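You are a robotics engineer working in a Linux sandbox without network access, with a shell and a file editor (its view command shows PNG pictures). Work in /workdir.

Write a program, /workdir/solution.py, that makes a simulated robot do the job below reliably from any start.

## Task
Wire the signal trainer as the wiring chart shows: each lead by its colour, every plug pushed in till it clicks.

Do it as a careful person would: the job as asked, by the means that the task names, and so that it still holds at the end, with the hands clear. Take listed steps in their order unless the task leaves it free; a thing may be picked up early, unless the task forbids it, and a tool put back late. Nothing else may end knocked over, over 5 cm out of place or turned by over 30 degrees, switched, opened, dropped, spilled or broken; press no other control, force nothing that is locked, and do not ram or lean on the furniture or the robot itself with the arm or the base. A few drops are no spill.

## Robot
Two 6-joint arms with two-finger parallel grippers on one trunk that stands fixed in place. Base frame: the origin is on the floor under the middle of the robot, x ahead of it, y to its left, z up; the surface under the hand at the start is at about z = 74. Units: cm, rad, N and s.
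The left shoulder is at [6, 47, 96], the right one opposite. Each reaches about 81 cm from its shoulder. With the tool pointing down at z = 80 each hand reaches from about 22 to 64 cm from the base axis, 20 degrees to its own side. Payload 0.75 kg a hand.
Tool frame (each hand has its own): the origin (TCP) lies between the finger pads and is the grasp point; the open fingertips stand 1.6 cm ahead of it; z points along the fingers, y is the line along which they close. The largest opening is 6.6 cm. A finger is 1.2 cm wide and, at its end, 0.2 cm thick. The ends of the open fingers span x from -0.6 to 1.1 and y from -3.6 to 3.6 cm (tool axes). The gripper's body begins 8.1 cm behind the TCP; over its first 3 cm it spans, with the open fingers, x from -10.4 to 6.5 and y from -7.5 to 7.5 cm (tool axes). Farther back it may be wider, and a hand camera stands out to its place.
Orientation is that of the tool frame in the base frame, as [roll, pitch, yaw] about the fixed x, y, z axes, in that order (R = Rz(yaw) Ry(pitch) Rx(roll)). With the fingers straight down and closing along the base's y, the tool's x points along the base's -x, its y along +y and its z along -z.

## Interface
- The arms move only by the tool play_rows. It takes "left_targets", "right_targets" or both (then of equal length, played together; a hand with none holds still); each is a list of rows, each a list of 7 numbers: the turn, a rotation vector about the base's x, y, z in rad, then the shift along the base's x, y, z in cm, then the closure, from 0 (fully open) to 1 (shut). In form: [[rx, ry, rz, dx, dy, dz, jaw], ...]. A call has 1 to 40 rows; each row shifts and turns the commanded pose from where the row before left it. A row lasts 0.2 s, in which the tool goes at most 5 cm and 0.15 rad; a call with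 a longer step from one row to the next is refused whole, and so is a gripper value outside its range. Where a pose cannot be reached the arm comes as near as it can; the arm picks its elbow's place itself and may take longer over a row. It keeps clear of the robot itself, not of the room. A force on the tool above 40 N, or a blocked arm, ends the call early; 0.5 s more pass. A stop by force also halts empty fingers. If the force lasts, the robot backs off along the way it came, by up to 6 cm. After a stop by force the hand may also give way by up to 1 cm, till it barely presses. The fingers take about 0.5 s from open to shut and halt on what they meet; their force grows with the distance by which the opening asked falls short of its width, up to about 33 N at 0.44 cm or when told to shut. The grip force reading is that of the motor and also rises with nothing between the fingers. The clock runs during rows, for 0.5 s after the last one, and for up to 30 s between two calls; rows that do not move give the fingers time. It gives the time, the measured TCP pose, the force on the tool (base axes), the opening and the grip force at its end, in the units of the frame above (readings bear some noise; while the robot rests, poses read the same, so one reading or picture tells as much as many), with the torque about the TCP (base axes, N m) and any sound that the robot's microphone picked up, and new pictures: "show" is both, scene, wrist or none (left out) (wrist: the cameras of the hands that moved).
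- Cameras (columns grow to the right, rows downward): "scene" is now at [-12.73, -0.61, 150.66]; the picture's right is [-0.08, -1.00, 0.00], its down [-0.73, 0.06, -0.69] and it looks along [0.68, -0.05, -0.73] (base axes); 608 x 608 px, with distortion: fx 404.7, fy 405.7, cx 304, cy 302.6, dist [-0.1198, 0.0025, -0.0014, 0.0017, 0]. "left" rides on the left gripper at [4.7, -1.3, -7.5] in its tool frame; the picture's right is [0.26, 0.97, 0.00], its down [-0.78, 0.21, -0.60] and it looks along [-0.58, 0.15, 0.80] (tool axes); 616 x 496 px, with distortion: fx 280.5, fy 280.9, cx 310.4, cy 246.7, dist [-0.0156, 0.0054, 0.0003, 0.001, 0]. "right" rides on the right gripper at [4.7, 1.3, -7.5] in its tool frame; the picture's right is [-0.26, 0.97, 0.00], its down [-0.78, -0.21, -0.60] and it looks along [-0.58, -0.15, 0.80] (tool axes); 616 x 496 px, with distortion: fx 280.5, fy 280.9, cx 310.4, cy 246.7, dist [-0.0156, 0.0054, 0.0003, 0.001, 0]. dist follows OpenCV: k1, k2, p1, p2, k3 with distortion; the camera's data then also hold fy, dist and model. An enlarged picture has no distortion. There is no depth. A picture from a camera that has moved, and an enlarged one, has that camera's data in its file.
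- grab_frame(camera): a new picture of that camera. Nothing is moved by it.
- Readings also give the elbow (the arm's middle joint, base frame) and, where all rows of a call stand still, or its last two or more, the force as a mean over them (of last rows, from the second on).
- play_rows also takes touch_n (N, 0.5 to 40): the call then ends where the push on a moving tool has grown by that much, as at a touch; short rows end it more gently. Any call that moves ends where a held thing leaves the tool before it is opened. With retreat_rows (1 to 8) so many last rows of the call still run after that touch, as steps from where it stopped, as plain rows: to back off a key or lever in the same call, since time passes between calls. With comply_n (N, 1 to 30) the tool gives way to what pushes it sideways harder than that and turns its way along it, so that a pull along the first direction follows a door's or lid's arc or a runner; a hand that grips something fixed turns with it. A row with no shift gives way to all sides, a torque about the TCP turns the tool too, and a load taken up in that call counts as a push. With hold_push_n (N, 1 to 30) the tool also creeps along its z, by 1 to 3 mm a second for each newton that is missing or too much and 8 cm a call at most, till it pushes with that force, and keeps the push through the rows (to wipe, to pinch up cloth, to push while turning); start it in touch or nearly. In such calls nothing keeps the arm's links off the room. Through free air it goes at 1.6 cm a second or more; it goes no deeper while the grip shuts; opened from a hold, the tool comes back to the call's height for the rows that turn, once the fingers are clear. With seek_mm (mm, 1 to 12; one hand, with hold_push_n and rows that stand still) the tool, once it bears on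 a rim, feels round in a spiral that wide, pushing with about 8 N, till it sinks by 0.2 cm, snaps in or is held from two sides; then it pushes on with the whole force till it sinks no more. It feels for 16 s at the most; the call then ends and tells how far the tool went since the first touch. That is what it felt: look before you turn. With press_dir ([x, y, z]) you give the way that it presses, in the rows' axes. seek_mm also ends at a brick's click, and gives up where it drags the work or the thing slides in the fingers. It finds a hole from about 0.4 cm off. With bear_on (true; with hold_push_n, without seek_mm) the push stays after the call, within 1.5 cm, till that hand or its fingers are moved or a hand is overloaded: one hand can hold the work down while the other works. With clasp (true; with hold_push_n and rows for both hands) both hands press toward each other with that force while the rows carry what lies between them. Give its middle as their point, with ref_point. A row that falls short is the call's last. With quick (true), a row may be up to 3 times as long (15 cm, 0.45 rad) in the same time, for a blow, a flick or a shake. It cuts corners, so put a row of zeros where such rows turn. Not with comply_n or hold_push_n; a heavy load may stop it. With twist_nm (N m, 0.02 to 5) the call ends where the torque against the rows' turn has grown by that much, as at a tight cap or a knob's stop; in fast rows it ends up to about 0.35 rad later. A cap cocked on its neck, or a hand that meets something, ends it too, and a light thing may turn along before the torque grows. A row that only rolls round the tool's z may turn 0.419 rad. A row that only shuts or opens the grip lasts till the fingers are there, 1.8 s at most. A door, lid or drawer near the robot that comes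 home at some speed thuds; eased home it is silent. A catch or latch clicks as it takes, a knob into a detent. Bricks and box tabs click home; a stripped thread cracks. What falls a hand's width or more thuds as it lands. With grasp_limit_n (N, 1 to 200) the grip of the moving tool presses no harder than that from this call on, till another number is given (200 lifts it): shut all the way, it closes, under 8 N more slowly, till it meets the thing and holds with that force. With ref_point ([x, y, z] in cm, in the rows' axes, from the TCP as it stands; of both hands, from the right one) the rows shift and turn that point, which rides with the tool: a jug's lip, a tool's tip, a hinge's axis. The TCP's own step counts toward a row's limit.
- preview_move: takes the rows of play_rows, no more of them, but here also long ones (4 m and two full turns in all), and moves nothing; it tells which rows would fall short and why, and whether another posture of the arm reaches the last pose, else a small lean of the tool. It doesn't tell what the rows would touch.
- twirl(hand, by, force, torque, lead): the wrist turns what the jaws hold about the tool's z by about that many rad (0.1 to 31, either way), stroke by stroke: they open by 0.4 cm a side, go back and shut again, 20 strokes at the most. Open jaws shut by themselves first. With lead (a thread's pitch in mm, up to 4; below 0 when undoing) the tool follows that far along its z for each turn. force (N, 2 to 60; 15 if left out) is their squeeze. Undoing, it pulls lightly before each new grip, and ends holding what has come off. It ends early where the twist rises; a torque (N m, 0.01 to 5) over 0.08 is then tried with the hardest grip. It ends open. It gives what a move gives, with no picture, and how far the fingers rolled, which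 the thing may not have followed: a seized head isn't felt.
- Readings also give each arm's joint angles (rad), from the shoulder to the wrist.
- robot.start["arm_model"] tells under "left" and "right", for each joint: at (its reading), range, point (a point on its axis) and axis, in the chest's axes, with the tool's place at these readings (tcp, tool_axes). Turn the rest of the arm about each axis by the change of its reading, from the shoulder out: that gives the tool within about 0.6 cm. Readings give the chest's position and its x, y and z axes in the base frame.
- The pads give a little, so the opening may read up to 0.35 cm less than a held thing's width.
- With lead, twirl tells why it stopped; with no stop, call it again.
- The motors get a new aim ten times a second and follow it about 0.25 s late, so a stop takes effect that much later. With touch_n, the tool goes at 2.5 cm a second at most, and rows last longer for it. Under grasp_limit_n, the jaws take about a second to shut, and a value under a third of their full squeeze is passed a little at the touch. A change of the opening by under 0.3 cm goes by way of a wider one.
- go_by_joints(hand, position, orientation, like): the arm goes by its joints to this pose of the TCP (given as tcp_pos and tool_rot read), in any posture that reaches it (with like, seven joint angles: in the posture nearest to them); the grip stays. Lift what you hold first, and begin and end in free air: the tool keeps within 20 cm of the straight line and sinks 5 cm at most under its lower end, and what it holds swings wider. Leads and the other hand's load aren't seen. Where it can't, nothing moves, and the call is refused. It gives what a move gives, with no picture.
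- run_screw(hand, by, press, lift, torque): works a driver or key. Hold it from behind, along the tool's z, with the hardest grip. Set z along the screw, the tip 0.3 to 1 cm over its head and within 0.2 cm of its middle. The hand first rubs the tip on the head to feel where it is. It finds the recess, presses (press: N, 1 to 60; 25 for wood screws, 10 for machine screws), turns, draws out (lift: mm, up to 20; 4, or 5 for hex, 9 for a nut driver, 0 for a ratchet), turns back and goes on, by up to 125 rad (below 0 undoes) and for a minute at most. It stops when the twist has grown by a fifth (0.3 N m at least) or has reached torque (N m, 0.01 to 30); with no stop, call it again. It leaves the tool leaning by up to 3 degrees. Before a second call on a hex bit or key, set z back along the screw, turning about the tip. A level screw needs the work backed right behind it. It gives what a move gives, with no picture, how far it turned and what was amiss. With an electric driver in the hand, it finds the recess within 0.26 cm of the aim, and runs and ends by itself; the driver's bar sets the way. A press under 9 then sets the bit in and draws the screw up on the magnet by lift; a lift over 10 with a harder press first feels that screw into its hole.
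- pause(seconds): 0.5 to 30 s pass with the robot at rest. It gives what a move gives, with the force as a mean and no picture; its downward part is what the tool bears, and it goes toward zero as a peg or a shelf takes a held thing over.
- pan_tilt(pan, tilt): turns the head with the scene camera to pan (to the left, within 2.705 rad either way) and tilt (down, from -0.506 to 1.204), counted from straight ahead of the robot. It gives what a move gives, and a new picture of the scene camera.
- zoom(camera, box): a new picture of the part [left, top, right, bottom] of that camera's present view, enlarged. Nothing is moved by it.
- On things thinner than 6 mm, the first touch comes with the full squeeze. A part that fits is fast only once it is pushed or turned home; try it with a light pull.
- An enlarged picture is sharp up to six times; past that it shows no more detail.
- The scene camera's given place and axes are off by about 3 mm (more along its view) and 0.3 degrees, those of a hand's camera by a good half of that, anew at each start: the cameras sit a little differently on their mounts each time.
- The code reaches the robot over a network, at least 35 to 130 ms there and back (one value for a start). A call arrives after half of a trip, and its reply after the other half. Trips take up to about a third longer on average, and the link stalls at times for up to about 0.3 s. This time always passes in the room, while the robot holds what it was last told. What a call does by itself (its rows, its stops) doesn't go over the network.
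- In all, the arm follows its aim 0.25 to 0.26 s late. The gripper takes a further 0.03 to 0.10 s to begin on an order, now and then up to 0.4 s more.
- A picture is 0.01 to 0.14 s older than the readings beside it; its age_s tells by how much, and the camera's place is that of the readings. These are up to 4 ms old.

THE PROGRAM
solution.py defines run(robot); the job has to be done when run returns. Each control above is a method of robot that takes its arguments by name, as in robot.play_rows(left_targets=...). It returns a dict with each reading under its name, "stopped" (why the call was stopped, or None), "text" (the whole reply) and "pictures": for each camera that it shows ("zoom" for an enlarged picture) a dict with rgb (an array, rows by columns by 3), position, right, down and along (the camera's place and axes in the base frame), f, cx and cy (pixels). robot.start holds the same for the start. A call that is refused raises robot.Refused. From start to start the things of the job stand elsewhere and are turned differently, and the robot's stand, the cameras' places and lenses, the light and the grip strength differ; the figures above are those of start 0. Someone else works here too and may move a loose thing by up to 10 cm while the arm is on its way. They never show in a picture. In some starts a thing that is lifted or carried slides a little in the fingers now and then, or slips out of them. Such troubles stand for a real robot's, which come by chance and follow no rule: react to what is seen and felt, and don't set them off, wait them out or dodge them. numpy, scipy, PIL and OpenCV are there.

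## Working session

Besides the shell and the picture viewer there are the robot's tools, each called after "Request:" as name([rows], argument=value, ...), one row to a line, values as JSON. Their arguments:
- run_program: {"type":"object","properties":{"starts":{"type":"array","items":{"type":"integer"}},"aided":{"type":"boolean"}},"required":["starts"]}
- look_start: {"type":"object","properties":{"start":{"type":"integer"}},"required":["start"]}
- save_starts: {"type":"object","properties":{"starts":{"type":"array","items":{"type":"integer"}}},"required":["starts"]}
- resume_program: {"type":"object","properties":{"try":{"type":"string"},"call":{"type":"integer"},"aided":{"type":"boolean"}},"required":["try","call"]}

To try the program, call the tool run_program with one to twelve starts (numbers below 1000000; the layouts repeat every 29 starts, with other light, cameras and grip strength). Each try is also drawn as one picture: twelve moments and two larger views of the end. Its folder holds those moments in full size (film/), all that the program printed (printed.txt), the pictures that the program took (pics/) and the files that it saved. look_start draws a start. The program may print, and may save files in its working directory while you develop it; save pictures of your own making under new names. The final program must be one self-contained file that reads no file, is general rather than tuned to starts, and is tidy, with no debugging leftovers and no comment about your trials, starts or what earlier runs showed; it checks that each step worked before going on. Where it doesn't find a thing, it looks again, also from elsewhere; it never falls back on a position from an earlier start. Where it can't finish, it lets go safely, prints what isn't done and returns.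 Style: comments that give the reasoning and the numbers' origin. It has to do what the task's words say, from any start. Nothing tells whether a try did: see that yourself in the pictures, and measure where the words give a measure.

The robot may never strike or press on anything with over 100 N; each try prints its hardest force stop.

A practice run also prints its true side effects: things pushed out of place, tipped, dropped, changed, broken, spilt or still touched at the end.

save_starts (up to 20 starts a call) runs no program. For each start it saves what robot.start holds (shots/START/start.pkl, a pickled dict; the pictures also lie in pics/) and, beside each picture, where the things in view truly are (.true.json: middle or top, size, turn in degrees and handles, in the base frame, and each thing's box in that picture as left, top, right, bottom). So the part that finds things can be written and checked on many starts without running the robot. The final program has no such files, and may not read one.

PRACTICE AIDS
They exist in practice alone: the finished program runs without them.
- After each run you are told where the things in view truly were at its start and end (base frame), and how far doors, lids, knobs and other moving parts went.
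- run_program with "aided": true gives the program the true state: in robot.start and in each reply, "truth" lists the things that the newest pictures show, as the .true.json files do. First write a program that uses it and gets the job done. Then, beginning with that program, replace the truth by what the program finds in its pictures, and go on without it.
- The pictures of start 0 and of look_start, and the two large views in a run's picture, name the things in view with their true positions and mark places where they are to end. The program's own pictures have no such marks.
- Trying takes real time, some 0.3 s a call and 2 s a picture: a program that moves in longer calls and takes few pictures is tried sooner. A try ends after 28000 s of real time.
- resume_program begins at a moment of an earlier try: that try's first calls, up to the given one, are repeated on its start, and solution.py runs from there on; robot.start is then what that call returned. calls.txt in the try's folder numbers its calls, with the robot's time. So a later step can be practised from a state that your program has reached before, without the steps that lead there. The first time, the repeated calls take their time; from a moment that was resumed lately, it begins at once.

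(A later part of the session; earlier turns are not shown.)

Request:
run_program(starts=[510,511,512,513,514,515,516,517,518,519])

```text
start 510: the program ran to its end; ended at 713 s after 467 calls; force stops 0; side effects: none; picture: runs/030_start510/film.png
truly, at the start (base frame, cm): yellow lead middle [26.0, -3.8, 74.3]; yellow plug middle [26.6, 18.2, 74.6], turned -51.0 degrees; yellow plug middle [25.1, -25.8, 74.6], turned -54.0 degrees; black lead middle [30.6, 5.1, 74.3]; black plug middle [27.8, 27.0, 74.6], turned -56.0 degrees; black plug middle [33.1, -16.7, 74.6], turned -53.0 degrees; red lead middle [35.8, 5.6, 74.3]; red plug middle [33.5, 27.5, 74.6], turned -88.0 degrees; red plug middle [37.6, -16.3, 74.6], turned -46.0 degrees; green lead middle [41.6, 11.3, 74.3]; green plug middle [39.8, 33.2, 74.6], turned -59.0 degrees; green plug middle [43.0, -10.7, 74.6], turned -56.0 degrees; blue lead middle [52.3, 9.9, 74.3]; blue plug middle [51.8, 31.9, 74.6], turned -61.0 degrees; blue plug middle [52.4, -12.1, 74.6], turned -66.0 degrees; flat card box lid flap middle [40.5, 42.2, 74.1], turned to 0.0 degrees (shut 90.0, open 0.0)
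truly, at the end (base frame, cm): yellow lead middle [40.8, 11.0, 75.8]; yellow plug middle [52.4, 9.3, 77.6], turned -87.0 degrees; yellow plug middle [52.5, 15.7, 77.6], turned -88.0 degrees; black lead middle [40.7, -17.4, 75.8]; black plug middle [52.5, -19.9, 77.6], turned -93.0 degrees; black plug middle [52.5, -13.5, 77.6], turned -132.0 degrees; red lead middle [42.1, 15.8, 75.7]; red plug middle [52.5, 4.8, 77.6], turned -90.0 degrees; red plug middle [52.5, 28.1, 77.6], turned -90.0 degrees; green lead middle [41.8, -16.0, 75.7]; green plug middle [52.5, -26.1, 77.6], turned -91.0 degrees; green plug middle [52.5, -4.5, 77.6], turned -90.0 degrees; blue lead middle [41.8, 10.5, 75.6]; blue plug middle [52.5, 0.3, 77.6], turned -90.0 degrees; blue plug middle [52.5, 21.9, 77.6], turned -89.0 degrees; solenoid coil middle [37.7, -39.8, 76.1], turned -93.0 degrees
truly, parts that move: flat card box lid flap turns from 90 (shut) to 0 (open) degrees: 0 at the start, 0 to 0 on the way, 0 at the end; flat card box right lid wing turns from 90 (shut) to 0 (open) degrees: 0 at the start, 0 to 0 on the way, 0 at the end
All leads are wired.

start 511: the program ran to its end; ended at 855 s after 546 calls; force stops 0; side effects: none; picture: runs/030_start511/film.png
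truly, at the start (base frame, cm): yellow lead middle [24.7, 4.3, 74.3]; yellow plug middle [22.7, 26.2, 74.6], turned -45.0 degrees; yellow plug middle [26.4, -17.6, 74.6], turned -47.0 degrees; black lead middle [33.6, 17.2, 74.3]; black plug middle [35.5, 39.1, 74.6], turned -69.0 degrees; black plug middle [31.4, -4.7, 74.6], turned -65.0 degrees; red lead middle [46.4, 15.4, 74.3]; red plug middle [45.1, 37.3, 74.6], turned -103.0 degrees; red plug middle [45.0, -6.6, 74.6], turned -42.0 degrees; green lead middle [43.0, -4.1, 74.3]; green plug middle [44.2, 17.8, 74.6], turned -60.0 degrees; green plug middle [41.5, -26.1, 74.6], turned -61.0 degrees; blue lead middle [50.3, -1.2, 74.3]; blue plug middle [53.1, 20.6, 74.6], turned -69.0 degrees; blue plug middle [47.2, -23.0, 74.6], turned -74.0 degrees; solenoid coil middle [37.7, -34.8, 76.1], turned -93.0 degrees
truly, at the end (base frame, cm): yellow lead middle [40.8, 16.0, 76.1]; yellow plug middle [52.5, 14.3, 77.6], turned 99.0 degrees; yellow plug middle [52.5, 20.7, 77.6], turned 90.0 degrees; black lead middle [40.6, -12.4, 75.9]; black plug middle [52.5, -14.9, 77.6], turned -99.0 degrees; black plug middle [52.5, -8.5, 77.6], turned -91.0 degrees; red lead middle [42.0, 20.8, 76.0]; red plug middle [52.5, 9.8, 77.6], turned -90.0 degrees; red plug middle [52.5, 33.1, 77.6], turned 90.0 degrees; green lead middle [41.6, -10.2, 75.8]; green plug middle [52.5, -21.1, 77.6], turned -92.0 degrees; green plug middle [52.5, 0.5, 77.6], turned -90.0 degrees; blue lead middle [41.7, 15.4, 75.8]; blue plug middle [52.5, 5.3, 77.6], turned -91.0 degrees; blue plug middle [52.5, 26.9, 77.6], turned -85.0 degrees; silencer middle [32.0, -50.5, 77.4], turned 90.0 degrees
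truly, parts that move: flat card box lid flap turns from 90 (shut) to 0 (open) degrees: 0 at the start, 0 to 0 on the way, 0 at the end
All leads are wired.

start 512: the program ran to its end; ended at 867 s after 549 calls; force stops 0; side effects: none; picture: runs/030_start512/film.png
truly, at the start (base frame, cm): yellow lead middle [27.2, -4.3, 74.3]; yellow plug middle [26.5, 17.7, 74.6], turned -48.0 degrees; yellow plug middle [27.5, -26.3, 74.6], turned -51.0 degrees; black lead middle [30.7, 1.4, 74.3]; black plug middle [30.1, 23.4, 74.6], turned -62.0 degrees; black plug middle [31.0, -20.6, 74.6], turned -59.0 degrees; red lead middle [37.1, -6.3, 74.3]; red plug middle [39.6, 15.6, 74.6], turned -100.0 degrees; red plug middle [34.2, -28.1, 74.6], turned -58.0 degrees; green lead middle [52.4, 7.4, 74.3]; green plug middle [52.2, 29.4, 74.6], turned -63.0 degrees; green plug middle [52.4, -14.6, 74.6], turned -60.0 degrees; blue lead middle [46.9, 11.3, 74.3]; blue plug middle [44.3, 33.2, 74.6], turned -56.0 degrees; blue plug middle [49.1, -10.5, 74.6], turned -60.0 degrees; solenoid coil middle [37.7, -39.8, 76.1], turned -93.0 degrees
truly, at the end (base frame, cm): yellow lead middle [40.8, 11.5, 75.7]; yellow plug middle [52.5, 9.3, 77.6], turned -88.0 degrees; yellow plug middle [52.5, 15.7, 77.6], turned -95.0 degrees; black lead middle [40.7, -17.7, 75.8]; black plug middle [52.5, -19.9, 77.6], turned -97.0 degrees; black plug middle [52.5, -13.5, 77.6], turned -100.0 degrees; red lead middle [42.6, 17.8, 76.6]; red plug middle [52.5, 28.1, 77.6], turned 92.0 degrees; red plug middle [52.5, 4.8, 77.6], turned -91.0 degrees; green lead middle [41.7, -15.8, 75.7]; green plug middle [52.4, -26.1, 77.6], turned -93.0 degrees; green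 plug middle [52.4, -4.5, 77.6], turned -93.0 degrees; blue lead middle [41.8, 10.2, 75.7]; blue plug middle [52.4, 0.3, 77.6], turned -89.0 degrees; blue plug middle [52.5, 21.9, 77.6], turned -91.0 degrees; solenoid coil middle [37.7, -39.8, 76.1], turned -93.0 degrees
truly, parts that move: flat card box right lid wing turns from 90 (shut) to 0 (open) degrees: 0 at the start, 0 to 0 on the way, 0 at the end; flat card box lid flap turns from 90 (shut) to 0 (open) degrees: 0 at the start, 0 to 0 on the way, 0 at the end
All leads are wired.

start 513: the program ran to its end; ended at 881 s after 570 calls; force stops 0; side effects: none; picture: runs/030_start513/film.png
truly, at the start (base frame, cm): yellow lead middle [30.0, -0.9, 74.4]; yellow plug middle [27.5, 20.7, 74.6], turned -21.0 degrees; yellow plug middle [31.6, -22.5, 74.6], turned -166.0 degrees; black lead middle [32.0, 12.7, 74.4]; black plug middle [30.1, 34.5, 74.6], turned -167.0 degrees; black plug middle [32.1, -9.1, 74.6], turned 40.0 degrees; red lead middle [36.2, 4.8, 74.3]; red plug middle [36.9, 26.8, 74.6], turned -95.0 degrees; red plug middle [35.2, -17.1, 74.6], turned -54.0 degrees; green lead middle [45.7, 18.6, 74.3]; green plug middle [42.1, 40.2, 74.6], turned -48.0 degrees; green plug middle [48.8, -3.2, 74.6], turned -47.0 degrees; blue lead middle [51.6, 7.9, 74.3]; blue plug middle [52.0, 29.9, 74.6], turned 74.0 degrees; blue plug middle [50.0, -14.2, 74.6], turned 108.0 degrees; solenoid coil middle [37.7, -34.8, 76.1], turned -93.0 degrees
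truly, at the end (base frame, cm): yellow lead middle [40.9, 15.5, 75.8]; yellow plug middle [52.5, 14.3, 77.6], turned 69.0 degrees; yellow plug middle [52.5, 20.7, 77.6], turned -87.0 degrees; black lead middle [43.6, -7.4, 76.1]; black plug middle [52.5, -8.5, 77.6], turned -90.0 degrees; black plug middle [52.5, -14.9, 77.6], turned 22.0 degrees; red lead middle [42.1, 20.9, 75.6]; red plug middle [52.5, 9.8, 77.6], turned -87.0 degrees; red plug middle [52.5, 33.1, 77.6], turned -90.0 degrees; green lead middle [41.8, -10.9, 75.5]; green plug middle [52.5, -21.1, 77.6], turned -80.0 degrees; green plug middle [52.5, 0.5, 77.6], turned -91.0 degrees; blue lead middle [42.0, 14.8, 75.7]; blue plug middle [52.5, 5.3, 77.6], turned -88.0 degrees; blue plug middle [52.5, 26.9, 77.6], turned -90.0 degrees; silencer middle [32.0, -50.5, 77.4], turned 90.0 degrees
truly, parts that move: flat card box lid flap turns from 90 (shut) to 0 (open) degrees: 0 at the start, 0 to 0 on the way, 0 at the end
All leads are wired.

start 514: the program ran to its end; ended at 753 s after 477 calls; force stops 0; side effects: none; picture: runs/030_start514/film.png
truly, at the start (base frame, cm): yellow lead middle [26.5, 4.2, 74.3]; yellow plug middle [26.2, 26.2, 74.6], turned -49.0 degrees; yellow plug middle [26.3, -17.8, 74.6], turned -52.0 degrees; black lead middle [32.5, 11.2, 74.3]; black plug middle [36.1, 32.9, 74.6], turned -60.0 degrees; black plug middle [31.0, -10.8, 74.6], turned 10.0 degrees; red lead middle [41.2, -9.2, 74.3]; red plug middle [40.5, 12.6, 74.6], turned -81.0 degrees; red plug middle [40.9, -31.1, 74.6], turned -67.0 degrees; green lead middle [39.7, 1.9, 74.4]; green plug middle [37.2, 23.7, 74.6], turned -59.0 degrees; green plug middle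 [43.5, -19.7, 74.7], turned -76.0 degrees; blue lead middle [50.1, 1.4, 74.3]; blue plug middle [46.9, 23.2, 74.6], turned -54.0 degrees; blue plug middle [52.9, -20.4, 74.6], turned -59.0 degrees; solenoid coil middle [37.7, -39.8, 76.1], turned -93.0 degrees
truly, at the end (base frame, cm): yellow lead middle [40.8, 11.0, 75.8]; yellow plug middle [52.5, 9.3, 77.6], turned -94.0 degrees; yellow plug middle [52.5, 15.7, 77.6], turned -89.0 degrees; black lead middle [40.6, -17.5, 75.9]; black plug middle [52.5, -19.9, 77.6], turned -99.0 degrees; black plug middle [52.4, -13.5, 77.6], turned 41.0 degrees; red lead middle [42.0, 15.8, 75.7]; red plug middle [52.5, 4.8, 77.6], turned -91.0 degrees; red plug middle [52.5, 28.1, 77.6], turned -88.0 degrees; green lead middle [41.7, -16.0, 75.7]; green plug middle [52.4, -26.1, 77.6], turned -94.0 degrees; green plug middle [52.4, -4.5, 77.6], turned -89.0 degrees; blue lead middle [41.8, 10.5, 75.7]; blue plug middle [52.5, 0.3, 77.6], turned -90.0 degrees; blue plug middle [52.5, 21.9, 77.6], turned -88.0 degrees; solenoid coil middle [37.7, -39.8, 76.1], turned -93.0 degrees
truly, parts that move: flat card box right lid wing turns from 90 (shut) to 0 (open) degrees: 0 at the start, 0 to 0 on the way, 0 at the end; flat card box lid flap turns from 90 (shut) to 0 (open) degrees: 0 at the start, 0 to 0 on the way, 0 at the end
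Setback: play_rows was refused: row 1 steps farther than a row can; nothing moved.
All leads are wired.

start 515: the program ran to its end; ended at 866 s after 566 calls; force stops 0; side effects: none; picture: runs/030_start515/film.png
truly, at the start (base frame, cm): yellow lead middle [30.1, -12.4, 74.3]; yellow plug middle [27.6, 9.5, 74.6], turned -36.0 degrees; yellow plug middle [32.3, -34.3, 74.6], turned -42.0 degrees; black lead middle [32.3, 5.6, 74.3]; black plug middle [32.2, 27.6, 74.6], turned -55.0 degrees; black plug middle [32.1, -16.4, 74.6], turned -56.0 degrees; red lead middle [39.5, -13.4, 74.3]; red plug middle [35.3, 7.8, 74.6], turned -76.0 degrees; red plug middle [40.3, -35.3, 74.6], turned -62.0 degrees; green lead middle [40.8, -4.5, 74.6]; green plug middle [39.6, 17.4, 74.6], turned -167.0 degrees; green plug middle [37.8, -26.3, 74.6], turned -14.0 degrees; blue lead middle [44.1, 2.9, 74.3]; blue plug middle [44.3, 24.9, 74.6], turned -54.0 degrees; blue plug middle [43.6, -19.1, 74.6], turned -65.0 degrees; solenoid coil middle [37.7, -44.8, 76.1], turned -93.0 degrees
truly, at the end (base frame, cm): yellow lead middle [40.7, 6.0, 76.0]; yellow plug middle [52.4, 4.3, 77.6], turned -89.0 degrees; yellow plug middle [52.5, 10.7, 77.6], turned 92.0 degrees; black lead middle [40.8, -23.2, 75.9]; black plug middle [52.4, -24.9, 77.6], turned -93.0 degrees; black plug middle [52.5, -18.5, 77.6], turned 87.0 degrees; red lead middle [42.8, 12.7, 76.6]; red plug middle [52.5, 23.1, 77.6], turned 94.0 degrees; red plug middle [52.5, -0.2, 77.6], turned -91.0 degrees; green lead middle [41.6, -20.4, 75.9]; green plug middle [52.5, -31.1, 77.6], turned 90.0 degrees; green plug middle [52.5, -9.5, 77.6], turned 90.0 degrees; blue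 lead middle [41.8, 5.3, 75.6]; blue plug middle [52.5, -4.7, 77.6], turned -90.0 degrees; blue plug middle [52.5, 16.9, 77.6], turned -92.0 degrees; flat card box right lid wing middle [29.7, 46.7, 74.1], turned to 0.0 degrees (shut 90.0, open 0.0)
truly, parts that move: flat card box right lid wing turns from 90 (shut) to 0 (open) degrees: 0 at the start, 0 to 0 on the way, 0 at the end; flat card box lid flap turns from 90 (shut) to 0 (open) degrees: 0 at the start, 0 to 0 on the way, 0 at the end
Setback: the fingers closed to 0.0 cm on the blue plug.
Setback: the fingers closed to 0.03 cm on the blue plug.
All leads are wired.

start 516: the program ran to its end; ended at 736 s after 471 calls; force stops 0; side effects: none; picture: runs/030_start516/film.png
truly, at the start (base frame, cm): yellow lead middle [24.9, -5.0, 74.3]; yellow plug middle [26.3, 16.9, 74.6], turned -53.0 degrees; yellow plug middle [23.2, -26.9, 74.6], turned -56.0 degrees; black lead middle [32.1, -2.2, 74.3]; black plug middle [33.0, 19.8, 74.6], turned -66.0 degrees; black plug middle [30.9, -24.2, 74.6], turned -63.0 degrees; red lead middle [42.6, 11.0, 74.3]; red plug middle [46.5, 32.6, 74.6], turned -104.0 degrees; red plug middle [38.4, -10.6, 74.6], turned -62.0 degrees; green lead middle [48.7, -7.7, 74.3]; green plug middle [49.7, 14.2, 74.6], turned -67.0 degrees; green plug middle [47.4, -29.7, 74.6], turned -64.0 degrees; blue lead middle [51.5, 7.9, 74.3]; blue plug middle [51.5, 29.9, 74.6], turned -63.0 degrees; blue plug middle [51.1, -14.1, 74.6], turned -68.0 degrees; flat card box lid flap middle [40.5, 42.2, 74.1], turned to 0.0 degrees (shut 90.0, open 0.0)
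truly, at the end (base frame, cm): yellow lead middle [40.7, 11.1, 76.1]; yellow plug middle [52.5, 9.3, 77.6], turned -92.0 degrees; yellow plug middle [52.4, 15.7, 77.6], turned 89.0 degrees; black lead middle [40.7, -17.5, 75.8]; black plug middle [52.4, -19.9, 77.6], turned -97.0 degrees; black plug middle [52.5, -13.5, 77.6], turned -76.0 degrees; red lead middle [42.0, 15.9, 75.8]; red plug middle [52.5, 4.8, 77.6], turned -90.0 degrees; red plug middle [52.5, 28.1, 77.6], turned -86.0 degrees; green lead middle [41.8, -15.8, 75.7]; green plug middle [52.5, -26.1, 77.6], turned -89.0 degrees; green plug middle [52.5, -4.5, 77.6], turned -90.0 degrees; blue lead middle [41.7, 10.5, 75.7]; blue plug middle [52.4, 0.4, 77.6], turned -90.0 degrees; blue plug middle [52.4, 21.9, 77.6], turned -87.0 degrees; solenoid coil middle [37.7, -39.8, 76.1], turned -93.0 degrees
truly, parts that move: flat card box lid flap turns from 90 (shut) to 0 (open) degrees: 0 at the start, 0 to 0 on the way, -0 at the end; flat card box right lid wing turns from 90 (shut) to 0 (open) degrees: 0 at the start, 0 to 0 on the way, 0 at the end
All leads are wired.

start 517: the program ran to its end; ended at 846 s after 547 calls; force stops 0; side effects: none; picture: runs/030_start517/film.png
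truly, at the start (base frame, cm): yellow lead middle [37.0, 2.4, 74.3]; yellow plug middle [34.9, 24.3, 74.6], turned -45.0 degrees; yellow plug middle [38.7, -19.5, 74.6], turned -47.0 degrees; black lead middle [27.4, -5.3, 74.3]; black plug middle [31.6, 16.3, 74.6], turned -75.0 degrees; black plug middle [22.8, -26.8, 74.6], turned -72.0 degrees; red lead middle [49.2, 4.8, 74.3]; red plug middle [47.7, 26.7, 74.6], turned -90.0 degrees; red plug middle [50.4, -17.2, 74.6], turned -48.0 degrees; green lead middle [41.7, -10.0, 74.3]; green plug middle [39.5, 11.9, 74.6], turned -58.0 degrees; green plug middle [43.7, -31.9, 74.6], turned -55.0 degrees; blue lead middle [44.4, -0.7, 74.3]; blue plug middle [43.7, 21.3, 74.6], turned -61.0 degrees; blue plug middle [44.7, -22.7, 74.6], turned -65.0 degrees; flat card box lid flap middle [40.5, 37.2, 74.1], turned to 0.0 degrees (shut 90.0, open 0.0)
truly, at the end (base frame, cm): yellow lead middle [40.8, 6.2, 75.8]; yellow plug middle [52.5, 4.3, 77.6], turned -90.0 degrees; yellow plug middle [52.5, 10.7, 77.6], turned 91.0 degrees; black lead middle [41.1, -24.2, 76.0]; black plug middle [52.5, -24.9, 77.6], turned -93.0 degrees; black plug middle [52.4, -18.5, 77.6], turned 84.0 degrees; red lead middle [42.0, 10.9, 75.7]; red plug middle [52.4, -0.1, 77.6], turned -90.0 degrees; red plug middle [52.5, 23.1, 77.6], turned -87.0 degrees; green lead middle [41.7, -20.8, 75.7]; green plug middle [52.4, -31.1, 77.6], turned -92.0 degrees; green plug middle [52.5, -9.5, 77.6], turned -91.0 degrees; blue lead middle [41.6, 5.4, 76.4]; blue plug middle [52.5, 16.9, 77.6], turned -90.0 degrees; blue plug middle [52.4, -4.7, 77.6], turned -90.0 degrees; solenoid coil middle [37.7, -44.8, 76.1], turned -93.0 degrees
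truly, parts that move: flat card box lid flap turns from 90 (shut) to 0 (open) degrees: 0 at the start, 0 to 0 on the way, 0 at the end; flat card box right lid wing turns from 90 (shut) to 0 (open) degrees: 0 at the start, 0 to 0 on the way, 0 at the end
All leads are wired.

start 518: the program ran to its end; ended at 879 s after 534 calls; force stops 0; side effects: none; picture: runs/030_start518/film.png
truly, at the start (base frame, cm): yellow lead middle [35.6, 11.9, 74.3]; yellow plug middle [37.3, 33.8, 74.6], turned -30.0 degrees; yellow plug middle [33.5, -10.0, 74.6], turned -30.0 degrees; black lead middle [31.2, 3.8, 74.3]; black plug middle [29.9, 25.8, 74.6], turned -27.0 degrees; black plug middle [32.1, -18.1, 74.6], turned -24.0 degrees; red lead middle [36.1, -6.9, 74.3]; red plug middle [35.6, 15.1, 74.6], turned -105.0 degrees; red plug middle [36.2, -28.9, 74.6], turned -22.0 degrees; green lead middle [48.1, 13.6, 74.3]; green plug middle [52.9, 35.1, 74.6], turned -76.0 degrees; green plug middle [43.1, -7.8, 74.6], turned -73.0 degrees; blue lead middle [48.1, -8.6, 74.3]; blue plug middle [52.1, 13.0, 74.6], turned -73.0 degrees; blue plug middle [43.7, -30.2, 74.6], turned -78.0 degrees; solenoid coil middle [37.7, -39.8, 76.1], turned -93.0 degrees
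truly, at the end (base frame, cm): yellow lead middle [40.8, 11.0, 75.9]; yellow plug middle [52.5, 9.3, 77.6], turned -89.0 degrees; yellow plug middle [52.5, 15.7, 77.6], turned -83.0 degrees; black lead middle [40.6, -17.5, 75.8]; black plug middle [52.5, -19.9, 77.6], turned -100.0 degrees; black plug middle [52.4, -13.5, 77.6], turned -151.0 degrees; red lead middle [42.0, 15.8, 75.7]; red plug middle [52.4, 4.8, 77.6], turned -90.0 degrees; red plug middle [52.5, 28.1, 77.6], turned -87.0 degrees; green lead middle [41.8, -16.0, 75.7]; green plug middle [52.5, -26.1, 77.6], turned -94.0 degrees; green plug middle [52.4, -4.5, 77.6], turned -90.0 degrees; blue lead middle [41.7, 10.4, 75.7]; blue plug middle [52.5, 0.3, 77.6], turned -90.0 degrees; blue plug middle [52.5, 21.9, 77.6], turned -87.0 degrees; solenoid coil middle [37.7, -39.8, 76.1], turned -93.0 degrees
truly, parts that move: flat card box right lid wing turns from 90 (shut) to 0 (open) degrees: 0 at the start, 0 to 0 on the way, 0 at the end; flat card box lid flap turns from 90 (shut) to 0 (open) degrees: 0 at the start, 0 to 0 on the way, 0 at the end
All leads are wired.

start 519: the program ran to its end; ended at 872 s after 542 calls; force stops 0; side effects: none; picture: runs/030_start519/film.png
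truly, at the start (base frame, cm): yellow lead middle [29.7, 6.8, 74.3]; yellow plug middle [30.7, 28.6, 74.6], turned -62.0 degrees; yellow plug middle [28.0, -14.9, 74.6], turned -73.0 degrees; black lead middle [29.2, 0.2, 74.4]; black plug middle [26.1, 22.0, 74.6], turned -10.0 degrees; black plug middle [32.7, -21.5, 74.6], turned -111.0 degrees; red lead middle [44.4, -13.6, 74.4]; red plug middle [38.4, 7.1, 74.7], turned -65.0 degrees; red plug middle [46.8, -35.3, 74.6], turned -40.0 degrees; green lead middle [42.2, -3.8, 74.3]; green plug middle [41.5, 18.0, 74.6], turned -65.0 degrees; green plug middle [42.2, -25.6, 74.6], turned -75.0 degrees; blue lead middle [49.9, 6.2, 74.3]; blue plug middle [53.0, 28.0, 74.6], turned -55.0 degrees; blue plug middle [46.6, -15.5, 74.6], turned -44.0 degrees; solenoid coil middle [37.7, -44.8, 76.1], turned -93.0 degrees
truly, at the end (base frame, cm): yellow lead middle [40.8, 5.9, 75.9]; yellow plug middle [52.5, 4.3, 77.6], turned -89.0 degrees; yellow plug middle [52.5, 10.7, 77.6], turned 89.0 degrees; black lead middle [40.7, -22.4, 75.9]; black plug middle [52.5, -24.9, 77.6], turned -95.0 degrees; black plug middle [52.5, -18.5, 77.6], turned 85.0 degrees; red lead middle [42.2, 11.2, 75.8]; red plug middle [52.5, -0.2, 77.6], turned -91.0 degrees; red plug middle [52.5, 23.1, 77.6], turned -90.0 degrees; green lead middle [41.8, -20.9, 75.6]; green plug middle [52.4, -31.1, 77.6], turned -91.0 degrees; green plug middle [52.5, -9.5, 77.6], turned -95.0 degrees; blue lead middle [41.8, 5.4, 75.7]; blue plug middle [52.5, -4.7, 77.6], turned -90.0 degrees; blue plug middle [52.5, 16.9, 77.6], turned -85.0 degrees; solenoid coil middle [37.7, -44.8, 76.1], turned -93.0 degrees
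truly, parts that move: flat card box right lid wing turns from 90 (shut) to 0 (open) degrees: 0 at the start, 0 to 0 on the way, 0 at the end; flat card box lid flap turns from 90 (shut) to 0 (open) degrees: 0 at the start, 0 to 0 on the way, 0 at the end
Setback: the socket does not show where it should.
All leads are wired.
```

```bash
cd /workdir && md5sum solution.py final_029.py && ls src && wc -l src/* && for s in 514 515 519; do echo == $s; cat runs/030_start$s/printed.txt; grep -n -i -E "refus" runs/030_start$s/calls.txt; done; grep -n "play_rows" solution.py
```

```text
2be0c08836841551eddb636517c8108d  solution.py
2be0c08836841551eddb636517c8108d  final_029.py
a_geom.py
b_shape.py
c_bench.py
d_trainer.py
e_near.py
f_arm.py
g_plan.py
h_job.py
  184 src/a_geom.py
  116 src/b_shape.py
  160 src/c_bench.py
  212 src/d_trainer.py
   91 src/e_near.py
  183 src/f_arm.py
  369 src/g_plan.py
  456 src/h_job.py
 1771 total
== 514
Setback: play_rows was refused: row 1 steps farther than a row can; nothing moved.
All leads are wired.
== 515
Setback: the fingers closed to 0.0 cm on the blue plug.
Setback: the fingers closed to 0.03 cm on the blue plug.
All leads are wired.
== 519
Setback: the socket does not show where it should.
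All leads are wired.
916:        reply = self.link.call("play_rows", **{f"{self.side}_targets": [[*map(float, row), jaw] for row in rows]})
```

```bash
cd /workdir && sed -n 1,420p solution.py
```

```text
"""Wire the signal trainer as its chart shows.

The head camera finds the sockets, reads the chart and finds the plugs.  The arms' readings are
off by up to 2 cm and 6 degrees, so a hand's own camera steers every grasp and every insertion.
Lengths are in cm, angles in rad unless a name or comment says degrees.
"""
import contextlib
import copy
import functools
import itertools
from collections import namedtuple

import cv2
import numpy as np
from scipy.linalg import block_diag
from scipy.ndimage import gaussian_filter1d, maximum_filter1d
from scipy.optimize import linear_sum_assignment
from scipy.spatial.transform import Rotation

BENCH = 74.0                 # height of the bench, from the job sheet
BENCH_EDGE = 19.0            # its front edge, measured from a hand's camera
UP = np.array([0.0, 0.0, 1.0])

# A plug, measured in enlarged pictures.  Its frame has the origin in the middle of the body and
# x along the pin; the body is a square bar with rounded edges, the lead leaves through a cone.
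BODY_HALF, BODY_SIDE, BODY_ROUND = 1.7, 0.65, 0.2
PIN_TIP, PIN_RADIUS, PIN_TAPER, PIN_POINT = 3.1, 0.15, 0.25, 0.07
CONE_END, CONE_WIDE, CONE_NARROW = -2.7, 0.42, 0.28
PIN_DEPTH = PIN_TIP - BODY_HALF      # how deep the pin is when the body meets the socket
LEAD_RADIUS = 0.2
LEAD_SPAN = 45.0             # from plug middle to plug middle with the lead pulled straight
LYING = BENCH + BODY_SIDE    # height of a lying plug's axis

# A socket is a dark disc with a bright ring round its hole, on an upright face of the trainer.
SOCKET_HEIGHT = BENCH + 3.6
DISC_RADIUS = 0.877
TRAINER_TOP = BENCH + 6.3


# ---------------------------------------------------------------- geometry

def first(items):
    return items[0]


def unit(v):
    return np.asarray(v, float) / np.linalg.norm(v)


def distances(points, point):
    return np.linalg.norm(points - point, axis=-1)


def turn(rotvec):
    return Rotation.from_rotvec(rotvec).as_matrix()


def turn_between(start, end):
    """Rotation vector, about the base's axes, that takes one orientation into another."""
    return Rotation.from_matrix(end @ start.T).as_rotvec()


class Pose:
    """A frame: its origin p and its axes as the columns of R."""

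    def __init__(self, p, R):
        self.p, self.R = np.array(p, float), np.array(R, float)

    def __matmul__(self, other):
        return Pose(self.p + self.R @ other.p, self.R @ other.R)

    def inverse(self):
        return Pose(-self.R.T @ self.p, self.R.T)

    def out(self, points):
        """Points of this frame, in the outer frame."""
        return np.asarray(points, float) @ self.R.T + self.p

    def into(self, points):
        return (np.asarray(points, float) - self.p) @ self.R

    def shifted(self, shift):
        return Pose(self.p + shift, self.R)

    def nudged(self, step):
        """Shifted by step[:3] and turned by step[3:], both in its own axes."""
        return self @ Pose(step[:3], turn(step[3:]))

    def step_to(self, other):
        """The step with which nudged gives the other pose."""
        return np.r_[self.into(other.p), Rotation.from_matrix(self.R.T @ other.R).as_rotvec()]

    def unrolled(self, side):
        """Rolled about its x till its y comes as near to this side as it can."""
        x = self.R[:, 0]
        z = unit(np.cross(x, side))
        return Pose(self.p, np.column_stack([x, np.cross(z, x), z]))

    def upright(self):
        return self.unrolled(np.cross(UP, self.R[:, 0]))


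def rows_through(poses):
    return np.array([[*turn_between(a.R, b.R), *(b.p - a.p)] for a, b in zip(poses, poses[1:])])


def level_pose(x, y, z, heading):
    return Pose([x, y, z], turn(UP * heading))


class Picture:
    """One picture with its camera.  The camera's frame has x right, y down and z ahead."""

    def __init__(self, data):
        self.rgb = np.ascontiguousarray(data["rgb"], dtype=np.uint8)
        self.height, self.width = self.rgb.shape[:2]
        axes = np.array([data["right"], data["down"], data["along"]], float).T
        self.pose = Pose(data["position"], Rotation.from_matrix(axes).as_matrix())
        self.focal = np.array([data["f"], data.get("fy", data["f"])], float)
        self.centre = np.array([data["cx"], data["cy"]], float)
        self.dist = np.array(data.get("dist", np.zeros(5)), float)

    def project(self, points):
        local = self.pose.into(points)
        depth = np.maximum(local[..., 2], 1e-3)
        x, y = np.clip(local[..., 0] / depth, -20, 20), np.clip(local[..., 1] / depth, -20, 20)
        k1, k2, p1, p2, k3 = self.dist
        r2 = np.minimum(x * x + y * y, 2.0)      # farther out than any corner, the lens model folds back
        radial = 1 + r2 * (k1 + r2 * (k2 + r2 * k3))
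        u = x * radial + 2 * p1 * x * y + p2 * (r2 + 2 * x * x)
        v = y * radial + p1 * (r2 + 2 * y * y) + 2 * p2 * x * y
        return np.stack([u, v], -1) * self.focal + self.centre

    def rays(self, pixels):
        flat = ((np.asarray(pixels, float) - self.centre) / self.focal).reshape(-1, 1, 2)
        flat = cv2.undistortPoints(flat, np.eye(3), self.dist).reshape(-1, 2)
        return np.c_[flat, np.ones(len(flat))] @ self.pose.R.T

    def scale(self, point):
        """Pixels to a cm at a point."""
        return self.focal[0] / max(self.pose.into(point)[2], 1.0)

    def on_level(self, pixels, z):
        """Where the rays through these pixels meet the level z."""
        rays = self.rays(pixels)
        return self.pose.p + rays * ((z - self.pose.p[2]) / rays[:, 2])[:, None]

    def shows(self, pixels, margin=1):
        u, v = pixels[..., 0], pixels[..., 1]
        return (u >= margin) & (v >= margin) & (u < self.width - 1 - margin) & (v < self.height - 1 - margin)

    def sample(self, points):
        """The colours at a grid of points in space, and which of them are in view."""
        pixels = self.project(points).astype(np.float32)
        return cv2.remap(self.rgb, pixels, None, cv2.INTER_LINEAR), self.shows(pixels)

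    def homography(self, pose, grid):
        """The matrix that takes (column, row, 1) of an even, flat grid to that point in the camera's frame."""
        corner, right, down = self.pose.into(pose.out(grid[[0, 0, 1], [0, 1, 0]]))
        return np.column_stack([right - corner, down - corner, corner])

    def box_round(self, points, least):
        """A zoom box round these points, at least so many pixels wide and high."""
        pixels = self.project(points)
        return self.box(pixels.min(0), pixels.max(0), least)

    def box(self, low, high, least):
        size = np.array([self.width, self.height])
        half = np.minimum(np.maximum(high - low, least), size) / 2
        middle = np.clip((low + high) / 2, half, size - half)
        return [int(round(v)) for v in (*(middle - half), *(middle + half))]


def grey(rgb):
    return rgb.astype(np.float32) @ np.float32([0.3, 0.5, 0.2])


def ramp(value, low, high):
    return np.clip((value - low) / (high - low), 0, 1)


def round_kernel(diameter):
    size = int(round(diameter)) | 1
    return cv2.getStructuringElement(cv2.MORPH_ELLIPSE, (size, size))


# ---------------------------------------------------------------- shapes and their outlines

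def turned_part(profile):
    """Points on a part that is round about x, from its (x, radius) stations."""
    angles = np.linspace(0, 2 * np.pi, 48, endpoint=False)
    return np.array([[x, r * np.cos(a), r * np.sin(a)] for x, r in profile for a in angles])


def rounded_bar(half, radius):
    """Points on the eight rounded corners of a bar."""
    steps = np.linspace(0, np.pi / 2, 6)
    corner = np.array([[np.sin(a), np.cos(a) * np.cos(b), np.cos(a) * np.sin(b)] for a in steps for b in steps])
    signs = np.array(list(itertools.product((-1, 1), repeat=3)))
    return (signs[:, None] * (np.array(half) - radius + radius * corner)).reshape(-1, 3)


# Every part is convex, so its outline in a picture is the hull of its points.
BODY = rounded_bar((BODY_HALF, BODY_SIDE, BODY_SIDE), BODY_ROUND)
CONE = turned_part([(-BODY_HALF, CONE_WIDE), (CONE_END, CONE_NARROW)])
PIN = turned_part([(BODY_HALF, PIN_RADIUS), (PIN_TIP - PIN_TAPER, PIN_RADIUS), (PIN_TIP, PIN_POINT)])
STUB = turned_part([(CONE_END, LEAD_RADIUS), (CONE_END - 1.2, LEAD_RADIUS)])
DISC = turned_part([(0, DISC_RADIUS)])

# A finger's blade and knuckle as corners (x, z, thickness) in the tool's frame, triangulated from
# the hand camera's pictures at several openings.
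FINGER = ([(0.8, 1.55, 0.2), (-0.25, 1.55, 0.2), (-1.3, -5.9, 1.9), (2.0, -4.0, 1.9)],
          [(2.0, -4.0, 1.9), (3.05, -5.1, 1.9), (3.05, -6.2, 1.9), (2.2, -6.9, 1.9), (-1.3, -6.9, 1.9)])


def fingers(opening, grown=0.0):
    """Corners of both fingers in the tool's frame, as convex pieces, grown by so much all round."""
    pieces = []
    for side, piece in itertools.product((-1, 1), FINGER):
        corners = [[x, side * (opening / 2 + y), z] for x, z, thick in piece for y in (0, thick)]
        pieces.append((np.array(corners)[:, None] + grown * np.r_[np.eye(3), -np.eye(3)]).reshape(-1, 3))
    return pieces


def polygon(picture, pose, part):
    return cv2.convexHull(picture.project(pose.out(part)).astype(np.float32))[:, 0]


def paint(shape, polygons):
    mask = np.zeros(shape, np.uint8)
    for corners in polygons:
        cv2.fillConvexPoly(mask, np.round(corners * 16).astype(np.int32), 1, shift=4)
    return mask


def outline(picture, pose, part, spacing=3.0):
    """Points of a part along its outline, about so many pixels apart, and the outward normals."""
    pixels = picture.project(pose.out(part))
    order = cv2.convexHull(pixels.astype(np.float32), returnPoints=False)[:, 0]
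    order = np.r_[order, order[0]]
    edges = np.diff(pixels[order], axis=0)
    lengths = np.maximum(np.linalg.norm(edges, axis=1), 1e-6)
    ends = np.cumsum(lengths)
    along = np.arange(spacing / 2, ends[-1], max(spacing, ends[-1] / 300))
    edge = np.searchsorted(ends, along)
    left = ((ends[edge] - along) / lengths[edge])[:, None]
    points = left * part[order[edge]] + (1 - left) * part[order[edge + 1]]
    normals = edges[edge, ::-1] * [1, -1] / lengths[edge, None]
    return points, normals


def profiles(image, pixels, normals, steps):
    grid = (pixels[:, None] + normals[:, None] * steps[:, None]).astype(np.float32)
    return cv2.remap(image.astype(np.float32), grid, None, cv2.INTER_LINEAR, borderMode=cv2.BORDER_REPLICATE)


def strongest(response, steps):
    """For each row: where its peak lies, to a fraction of a step, and how high it is."""
    rows = np.arange(len(response))
    best = np.argmax(response[:, 1:-1], axis=1) + 1
    before, peak, after = (response[rows, best + k] for k in (-1, 0, 1))
    bend = np.minimum(before - 2 * peak + after, -1e-6)
    shift = np.clip((before - after) / (2 * bend), -1, 1)
    return steps[best] + shift * (steps[1] - steps[0]), peak


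def likeness_edges(likeness, pixels, normals, reach):
    """How far along each normal the likeness falls from the thing's to the background's."""
    steps = np.linspace(-1.5, 1.5, 49) * reach
    slope = -gaussian_filter1d(profiles(likeness, pixels, normals, steps), 2.5, axis=1, order=1) * 6.3
    offset, height = strongest(slope * np.exp(-0.25 * (steps / reach) ** 2), steps)
    return offset, ramp(height, 0.15, 0.5)


def colour_edges(rgb, pixels, normals, reach):
    """How far along each normal the colour changes most.  This has no bias to either side."""
    steps = np.arange(-2 * reach, 2 * reach + 0.1, 0.5)
    slope = gaussian_filter1d(profiles(rgb, pixels, normals, steps), 1.5, axis=1, order=1)
    offset, height = strongest(np.linalg.norm(slope, axis=2) * np.exp(-0.5 * (steps / reach) ** 2), steps)
    return offset, ramp(height / rgb.mean(), 0.012, 0.06)


def fit_pose(picture, pose, points, normals, offsets, weights, noise, belief):
    """Move a pose so that its points meet the edges found; belief is (pose, spread of each step)."""
    targets = picture.project(pose.out(points)) + normals * offsets[:, None]

    def misses(trial):
        return np.sum((picture.project(trial.out(points)) - targets) * normals, axis=1)

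    for wider in (3, 2, 1, 1):
        miss = misses(pose)
        slopes = np.array([misses(pose.nudged(step)) - miss for step in np.eye(6) * 1e-4]).T / 1e-4
        # Cauchy weights shed the points that found another thing's edge.  Neighbouring points
        # share their errors, so eight of them count as one.
        weight = weights / (1 + (miss / (wider * noise)) ** 2) / noise ** 2 / 8
        stiffness = 1 / np.square(belief[1])
        step = np.linalg.solve(slopes.T @ (slopes * weight[:, None]) + np.diag(stiffness),
                               stiffness * pose.step_to(belief[0]) - slopes.T @ (weight * miss))
        pose = pose.nudged(step)
    return pose, misses(pose)


# ---------------------------------------------------------------- finding plugs on the bench

# Hue in degrees, how far it may be off, and the saturations between which a colour counts more and
# more.  Green needs the most, because the bench is a pale green; yellow is narrow against card.
HUES = {"red": (2, 25, 0.22, 0.42), "yellow": (46, 12, 0.3, 0.5),
        "green": (133, 22, 0.33, 0.48), "blue": (222, 25, 0.25, 0.45)}
COLOURS = (*HUES, "black")
PLAIN_BENCH = np.float32([100, 130, 114])    # red, green and blue of the bench in neutral light


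def hsv(rgb):
    return np.moveaxis(cv2.cvtColor(np.float32(rgb) / 255, cv2.COLOR_RGB2HSV), -1, 0)


def hue_off(hue, colour):
    return abs((hue - HUES[colour][0] + 180) % 360 - 180)


def bench_colour(rgb):
    """The colour of the bench in a picture, which tells that camera's brightness and cast."""
    hue, saturation, value = hsv(rgb)
    # A warm cast takes the bench's hue down to 70 degrees, a cold one up to 190.
    pale_green = (hue > 58) & (hue < 198) & (saturation > 0.08) & (saturation < 0.4) & (value > 0.2)
    return np.median(rgb[pale_green], axis=0) if pale_green.sum() > 200 else PLAIN_BENCH


def likeness(rgb, colour, bench):
    """How much each pixel looks like a lead of this colour, or like a pin's "metal", from 0 to 1."""
    if colour in HUES:
        # Half of the bench's tint is put down to the light; the rest may be sheen on the bench.
        hue, saturation, value = hsv(rgb * np.sqrt(PLAIN_BENCH / bench * bench[1] / PLAIN_BENCH[1]))
        _, width, pale, full = HUES[colour]
        return (ramp(hue_off(hue, colour), 1.4 * width, width) * ramp(saturation, pale, full)
                * ramp(value * 255 / bench[1], 0.1, 0.2))
    # Shade keeps the bench's green, while black plastic and metal lack it.
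    ratio = np.float32(rgb / bench)
    red, green, blue = np.moveaxis(ratio, -1, 0)
    neutral = ramp((0.7 * red + 0.3 * blue - green) / (green + 0.15), 0.04, 0.11)
    neutral *= ramp(np.ptp(ratio, axis=-1) / (ratio.max(-1) + 0.15), 0.42, 0.3)
    if colour == "metal":
        return neutral
    return np.maximum(neutral * ramp(green, 0.9, 0.7), ramp(ratio.max(-1), 0.25, 0.15))


def finger_mask(picture, tool, opening):
    """The fingers in a hand's picture: what is grey where they are, give or take 3 mm."""
    near = paint(picture.rgb.shape[:2], [polygon(picture, tool, piece) for piece in fingers(opening, 0.3)])
    bench = bench_colour(picture.rgb)
    dull = (likeness(picture.rgb, "metal", bench) > 0.4) | ((picture.rgb / bench).max(-1) < 0.4)
    return near & cv2.morphologyEx(np.uint8(dull), cv2.MORPH_CLOSE, round_kernel(3))


class BenchMap:
    """A patch of the bench as seen from one place, laid flat at the height of a lying plug."""

    CELL = 0.125

    def __init__(self, pictures, low, high, hidden=None):
        self.eye, self.low = pictures[0].pose.p, np.array(low, float)
        x, y = np.meshgrid(*(np.arange(a, b, self.CELL) for a, b in zip(low, high)))
        self.points = np.stack([x, y, np.full_like(x, LYING)], -1)
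        self.rgb, self.known = np.zeros(self.points.shape, np.float32), np.zeros(x.shape, bool)
        bench = bench_colour(pictures[0].rgb)
        for picture in pictures:
            colours, shown = picture.sample(self.points)
            if hidden is not None:
                pixels = np.float32(picture.project(self.points))
                shown &= cv2.remap(cv2.dilate(hidden, round_kernel(5)), pixels, None, cv2.INTER_NEAREST) == 0
            self.rgb[shown] = colours[shown] * bench / bench_colour(picture.rgb)
            self.known |= shown
        self.like = {colour: likeness(self.rgb, colour, bench) * self.known for colour in COLOURS}
        # Anything dark that is far wider than a plug is the robot itself or some other part.
        dark = np.uint8((self.like["black"] > 0.3) | ~self.known)
        self.known &= cv2.dilate(cv2.morphologyEx(dark, cv2.MORPH_OPEN, self.disc(3.2)), self.disc(0.3)) == 0
        tint = self.rgb / np.maximum(self.rgb.sum(-1, keepdims=True), 1) - bench / bench.sum()
        self.bare = ramp(np.linalg.norm(tint, axis=-1), 0.075, 0.045) * ramp(self.like["black"], 0.7, 0.3)
        self.bulky = cv2.morphologyEx(np.uint8((self.bare < 0.5) & self.known), cv2.MORPH_OPEN, self.disc(3.0))

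    def disc(self, diameter):
        return round_kernel(diameter / self.CELL)

    def cells(self, points):
        """Where points in space show in the map, as (column, row)."""
        rays = np.asarray(points, float) - self.eye
        flat = self.eye + rays * ((LYING - self.eye[2]) / rays[..., 2:])
        return (flat[..., :2] - self.low) / self.CELL

    def cover(self, pose, parts):
        hulls = [cv2.convexHull(self.cells(pose.out(part)).astype(np.float32))[:, 0] for part in parts]
        return paint(self.known.shape, hulls)

    def at(self, layer, points):
        cells = np.round(self.cells(points)).astype(int)
        return layer[np.clip(cells[..., 1], 0, layer.shape[0] - 1), np.clip(cells[..., 0], 0, layer.shape[1] - 1)]

    def plugs(self, colour):
        """(score, pose) of what looks like a plug of this colour, the best first."""
        # Where another lead lies on top nothing is known of this one.
        others = np.max([self.like[other] for other in HUES if other != colour], axis=0)
        known = np.float32(self.known & (cv2.dilate(others, self.disc(0.3)) < 0.5))
        like = np.float32(self.like[colour]) * known
        lumps = cv2.GaussianBlur(like, (0, 0), 0.5 / self.CELL) - cv2.GaussianBlur(like, (0, 0), 2 / self.CELL)
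        rows, columns = np.nonzero((lumps == cv2.dilate(lumps, self.disc(2.5))) & (lumps > 0.25))
        layers = [np.pad(np.float32(layer), 60) for layer in (like, known, (1 - self.bare) * self.known)]
        found = [self.match_plug(layers, rows[k], columns[k]) for k in np.argsort(-lumps[rows, columns])[:7]]
        kept = []
        for score, pose in sorted(found, key=lambda hit: -hit[0]):
            if all(np.linalg.norm(pose.p - other.p) > 1.3 and abs(other.into(pose.p)[1]) + max(
                    abs(other.into(pose.p)[0]) - 3.0, 0) > 1.1 for _, other in kept):
                kept.append((score, self.pin_first(colour, pose)))
        return kept

    def match_plug(self, layers, row, column):
        """The lying plug that best explains the lump at a cell: colour inside, none just outside."""
        windows = [layer[row:row + 121, column:column + 121] for layer in layers]
        centre = self.points[row, column]
        best = (-np.inf, None)
        for heading in np.radians(np.arange(0, 360, 10)):
```

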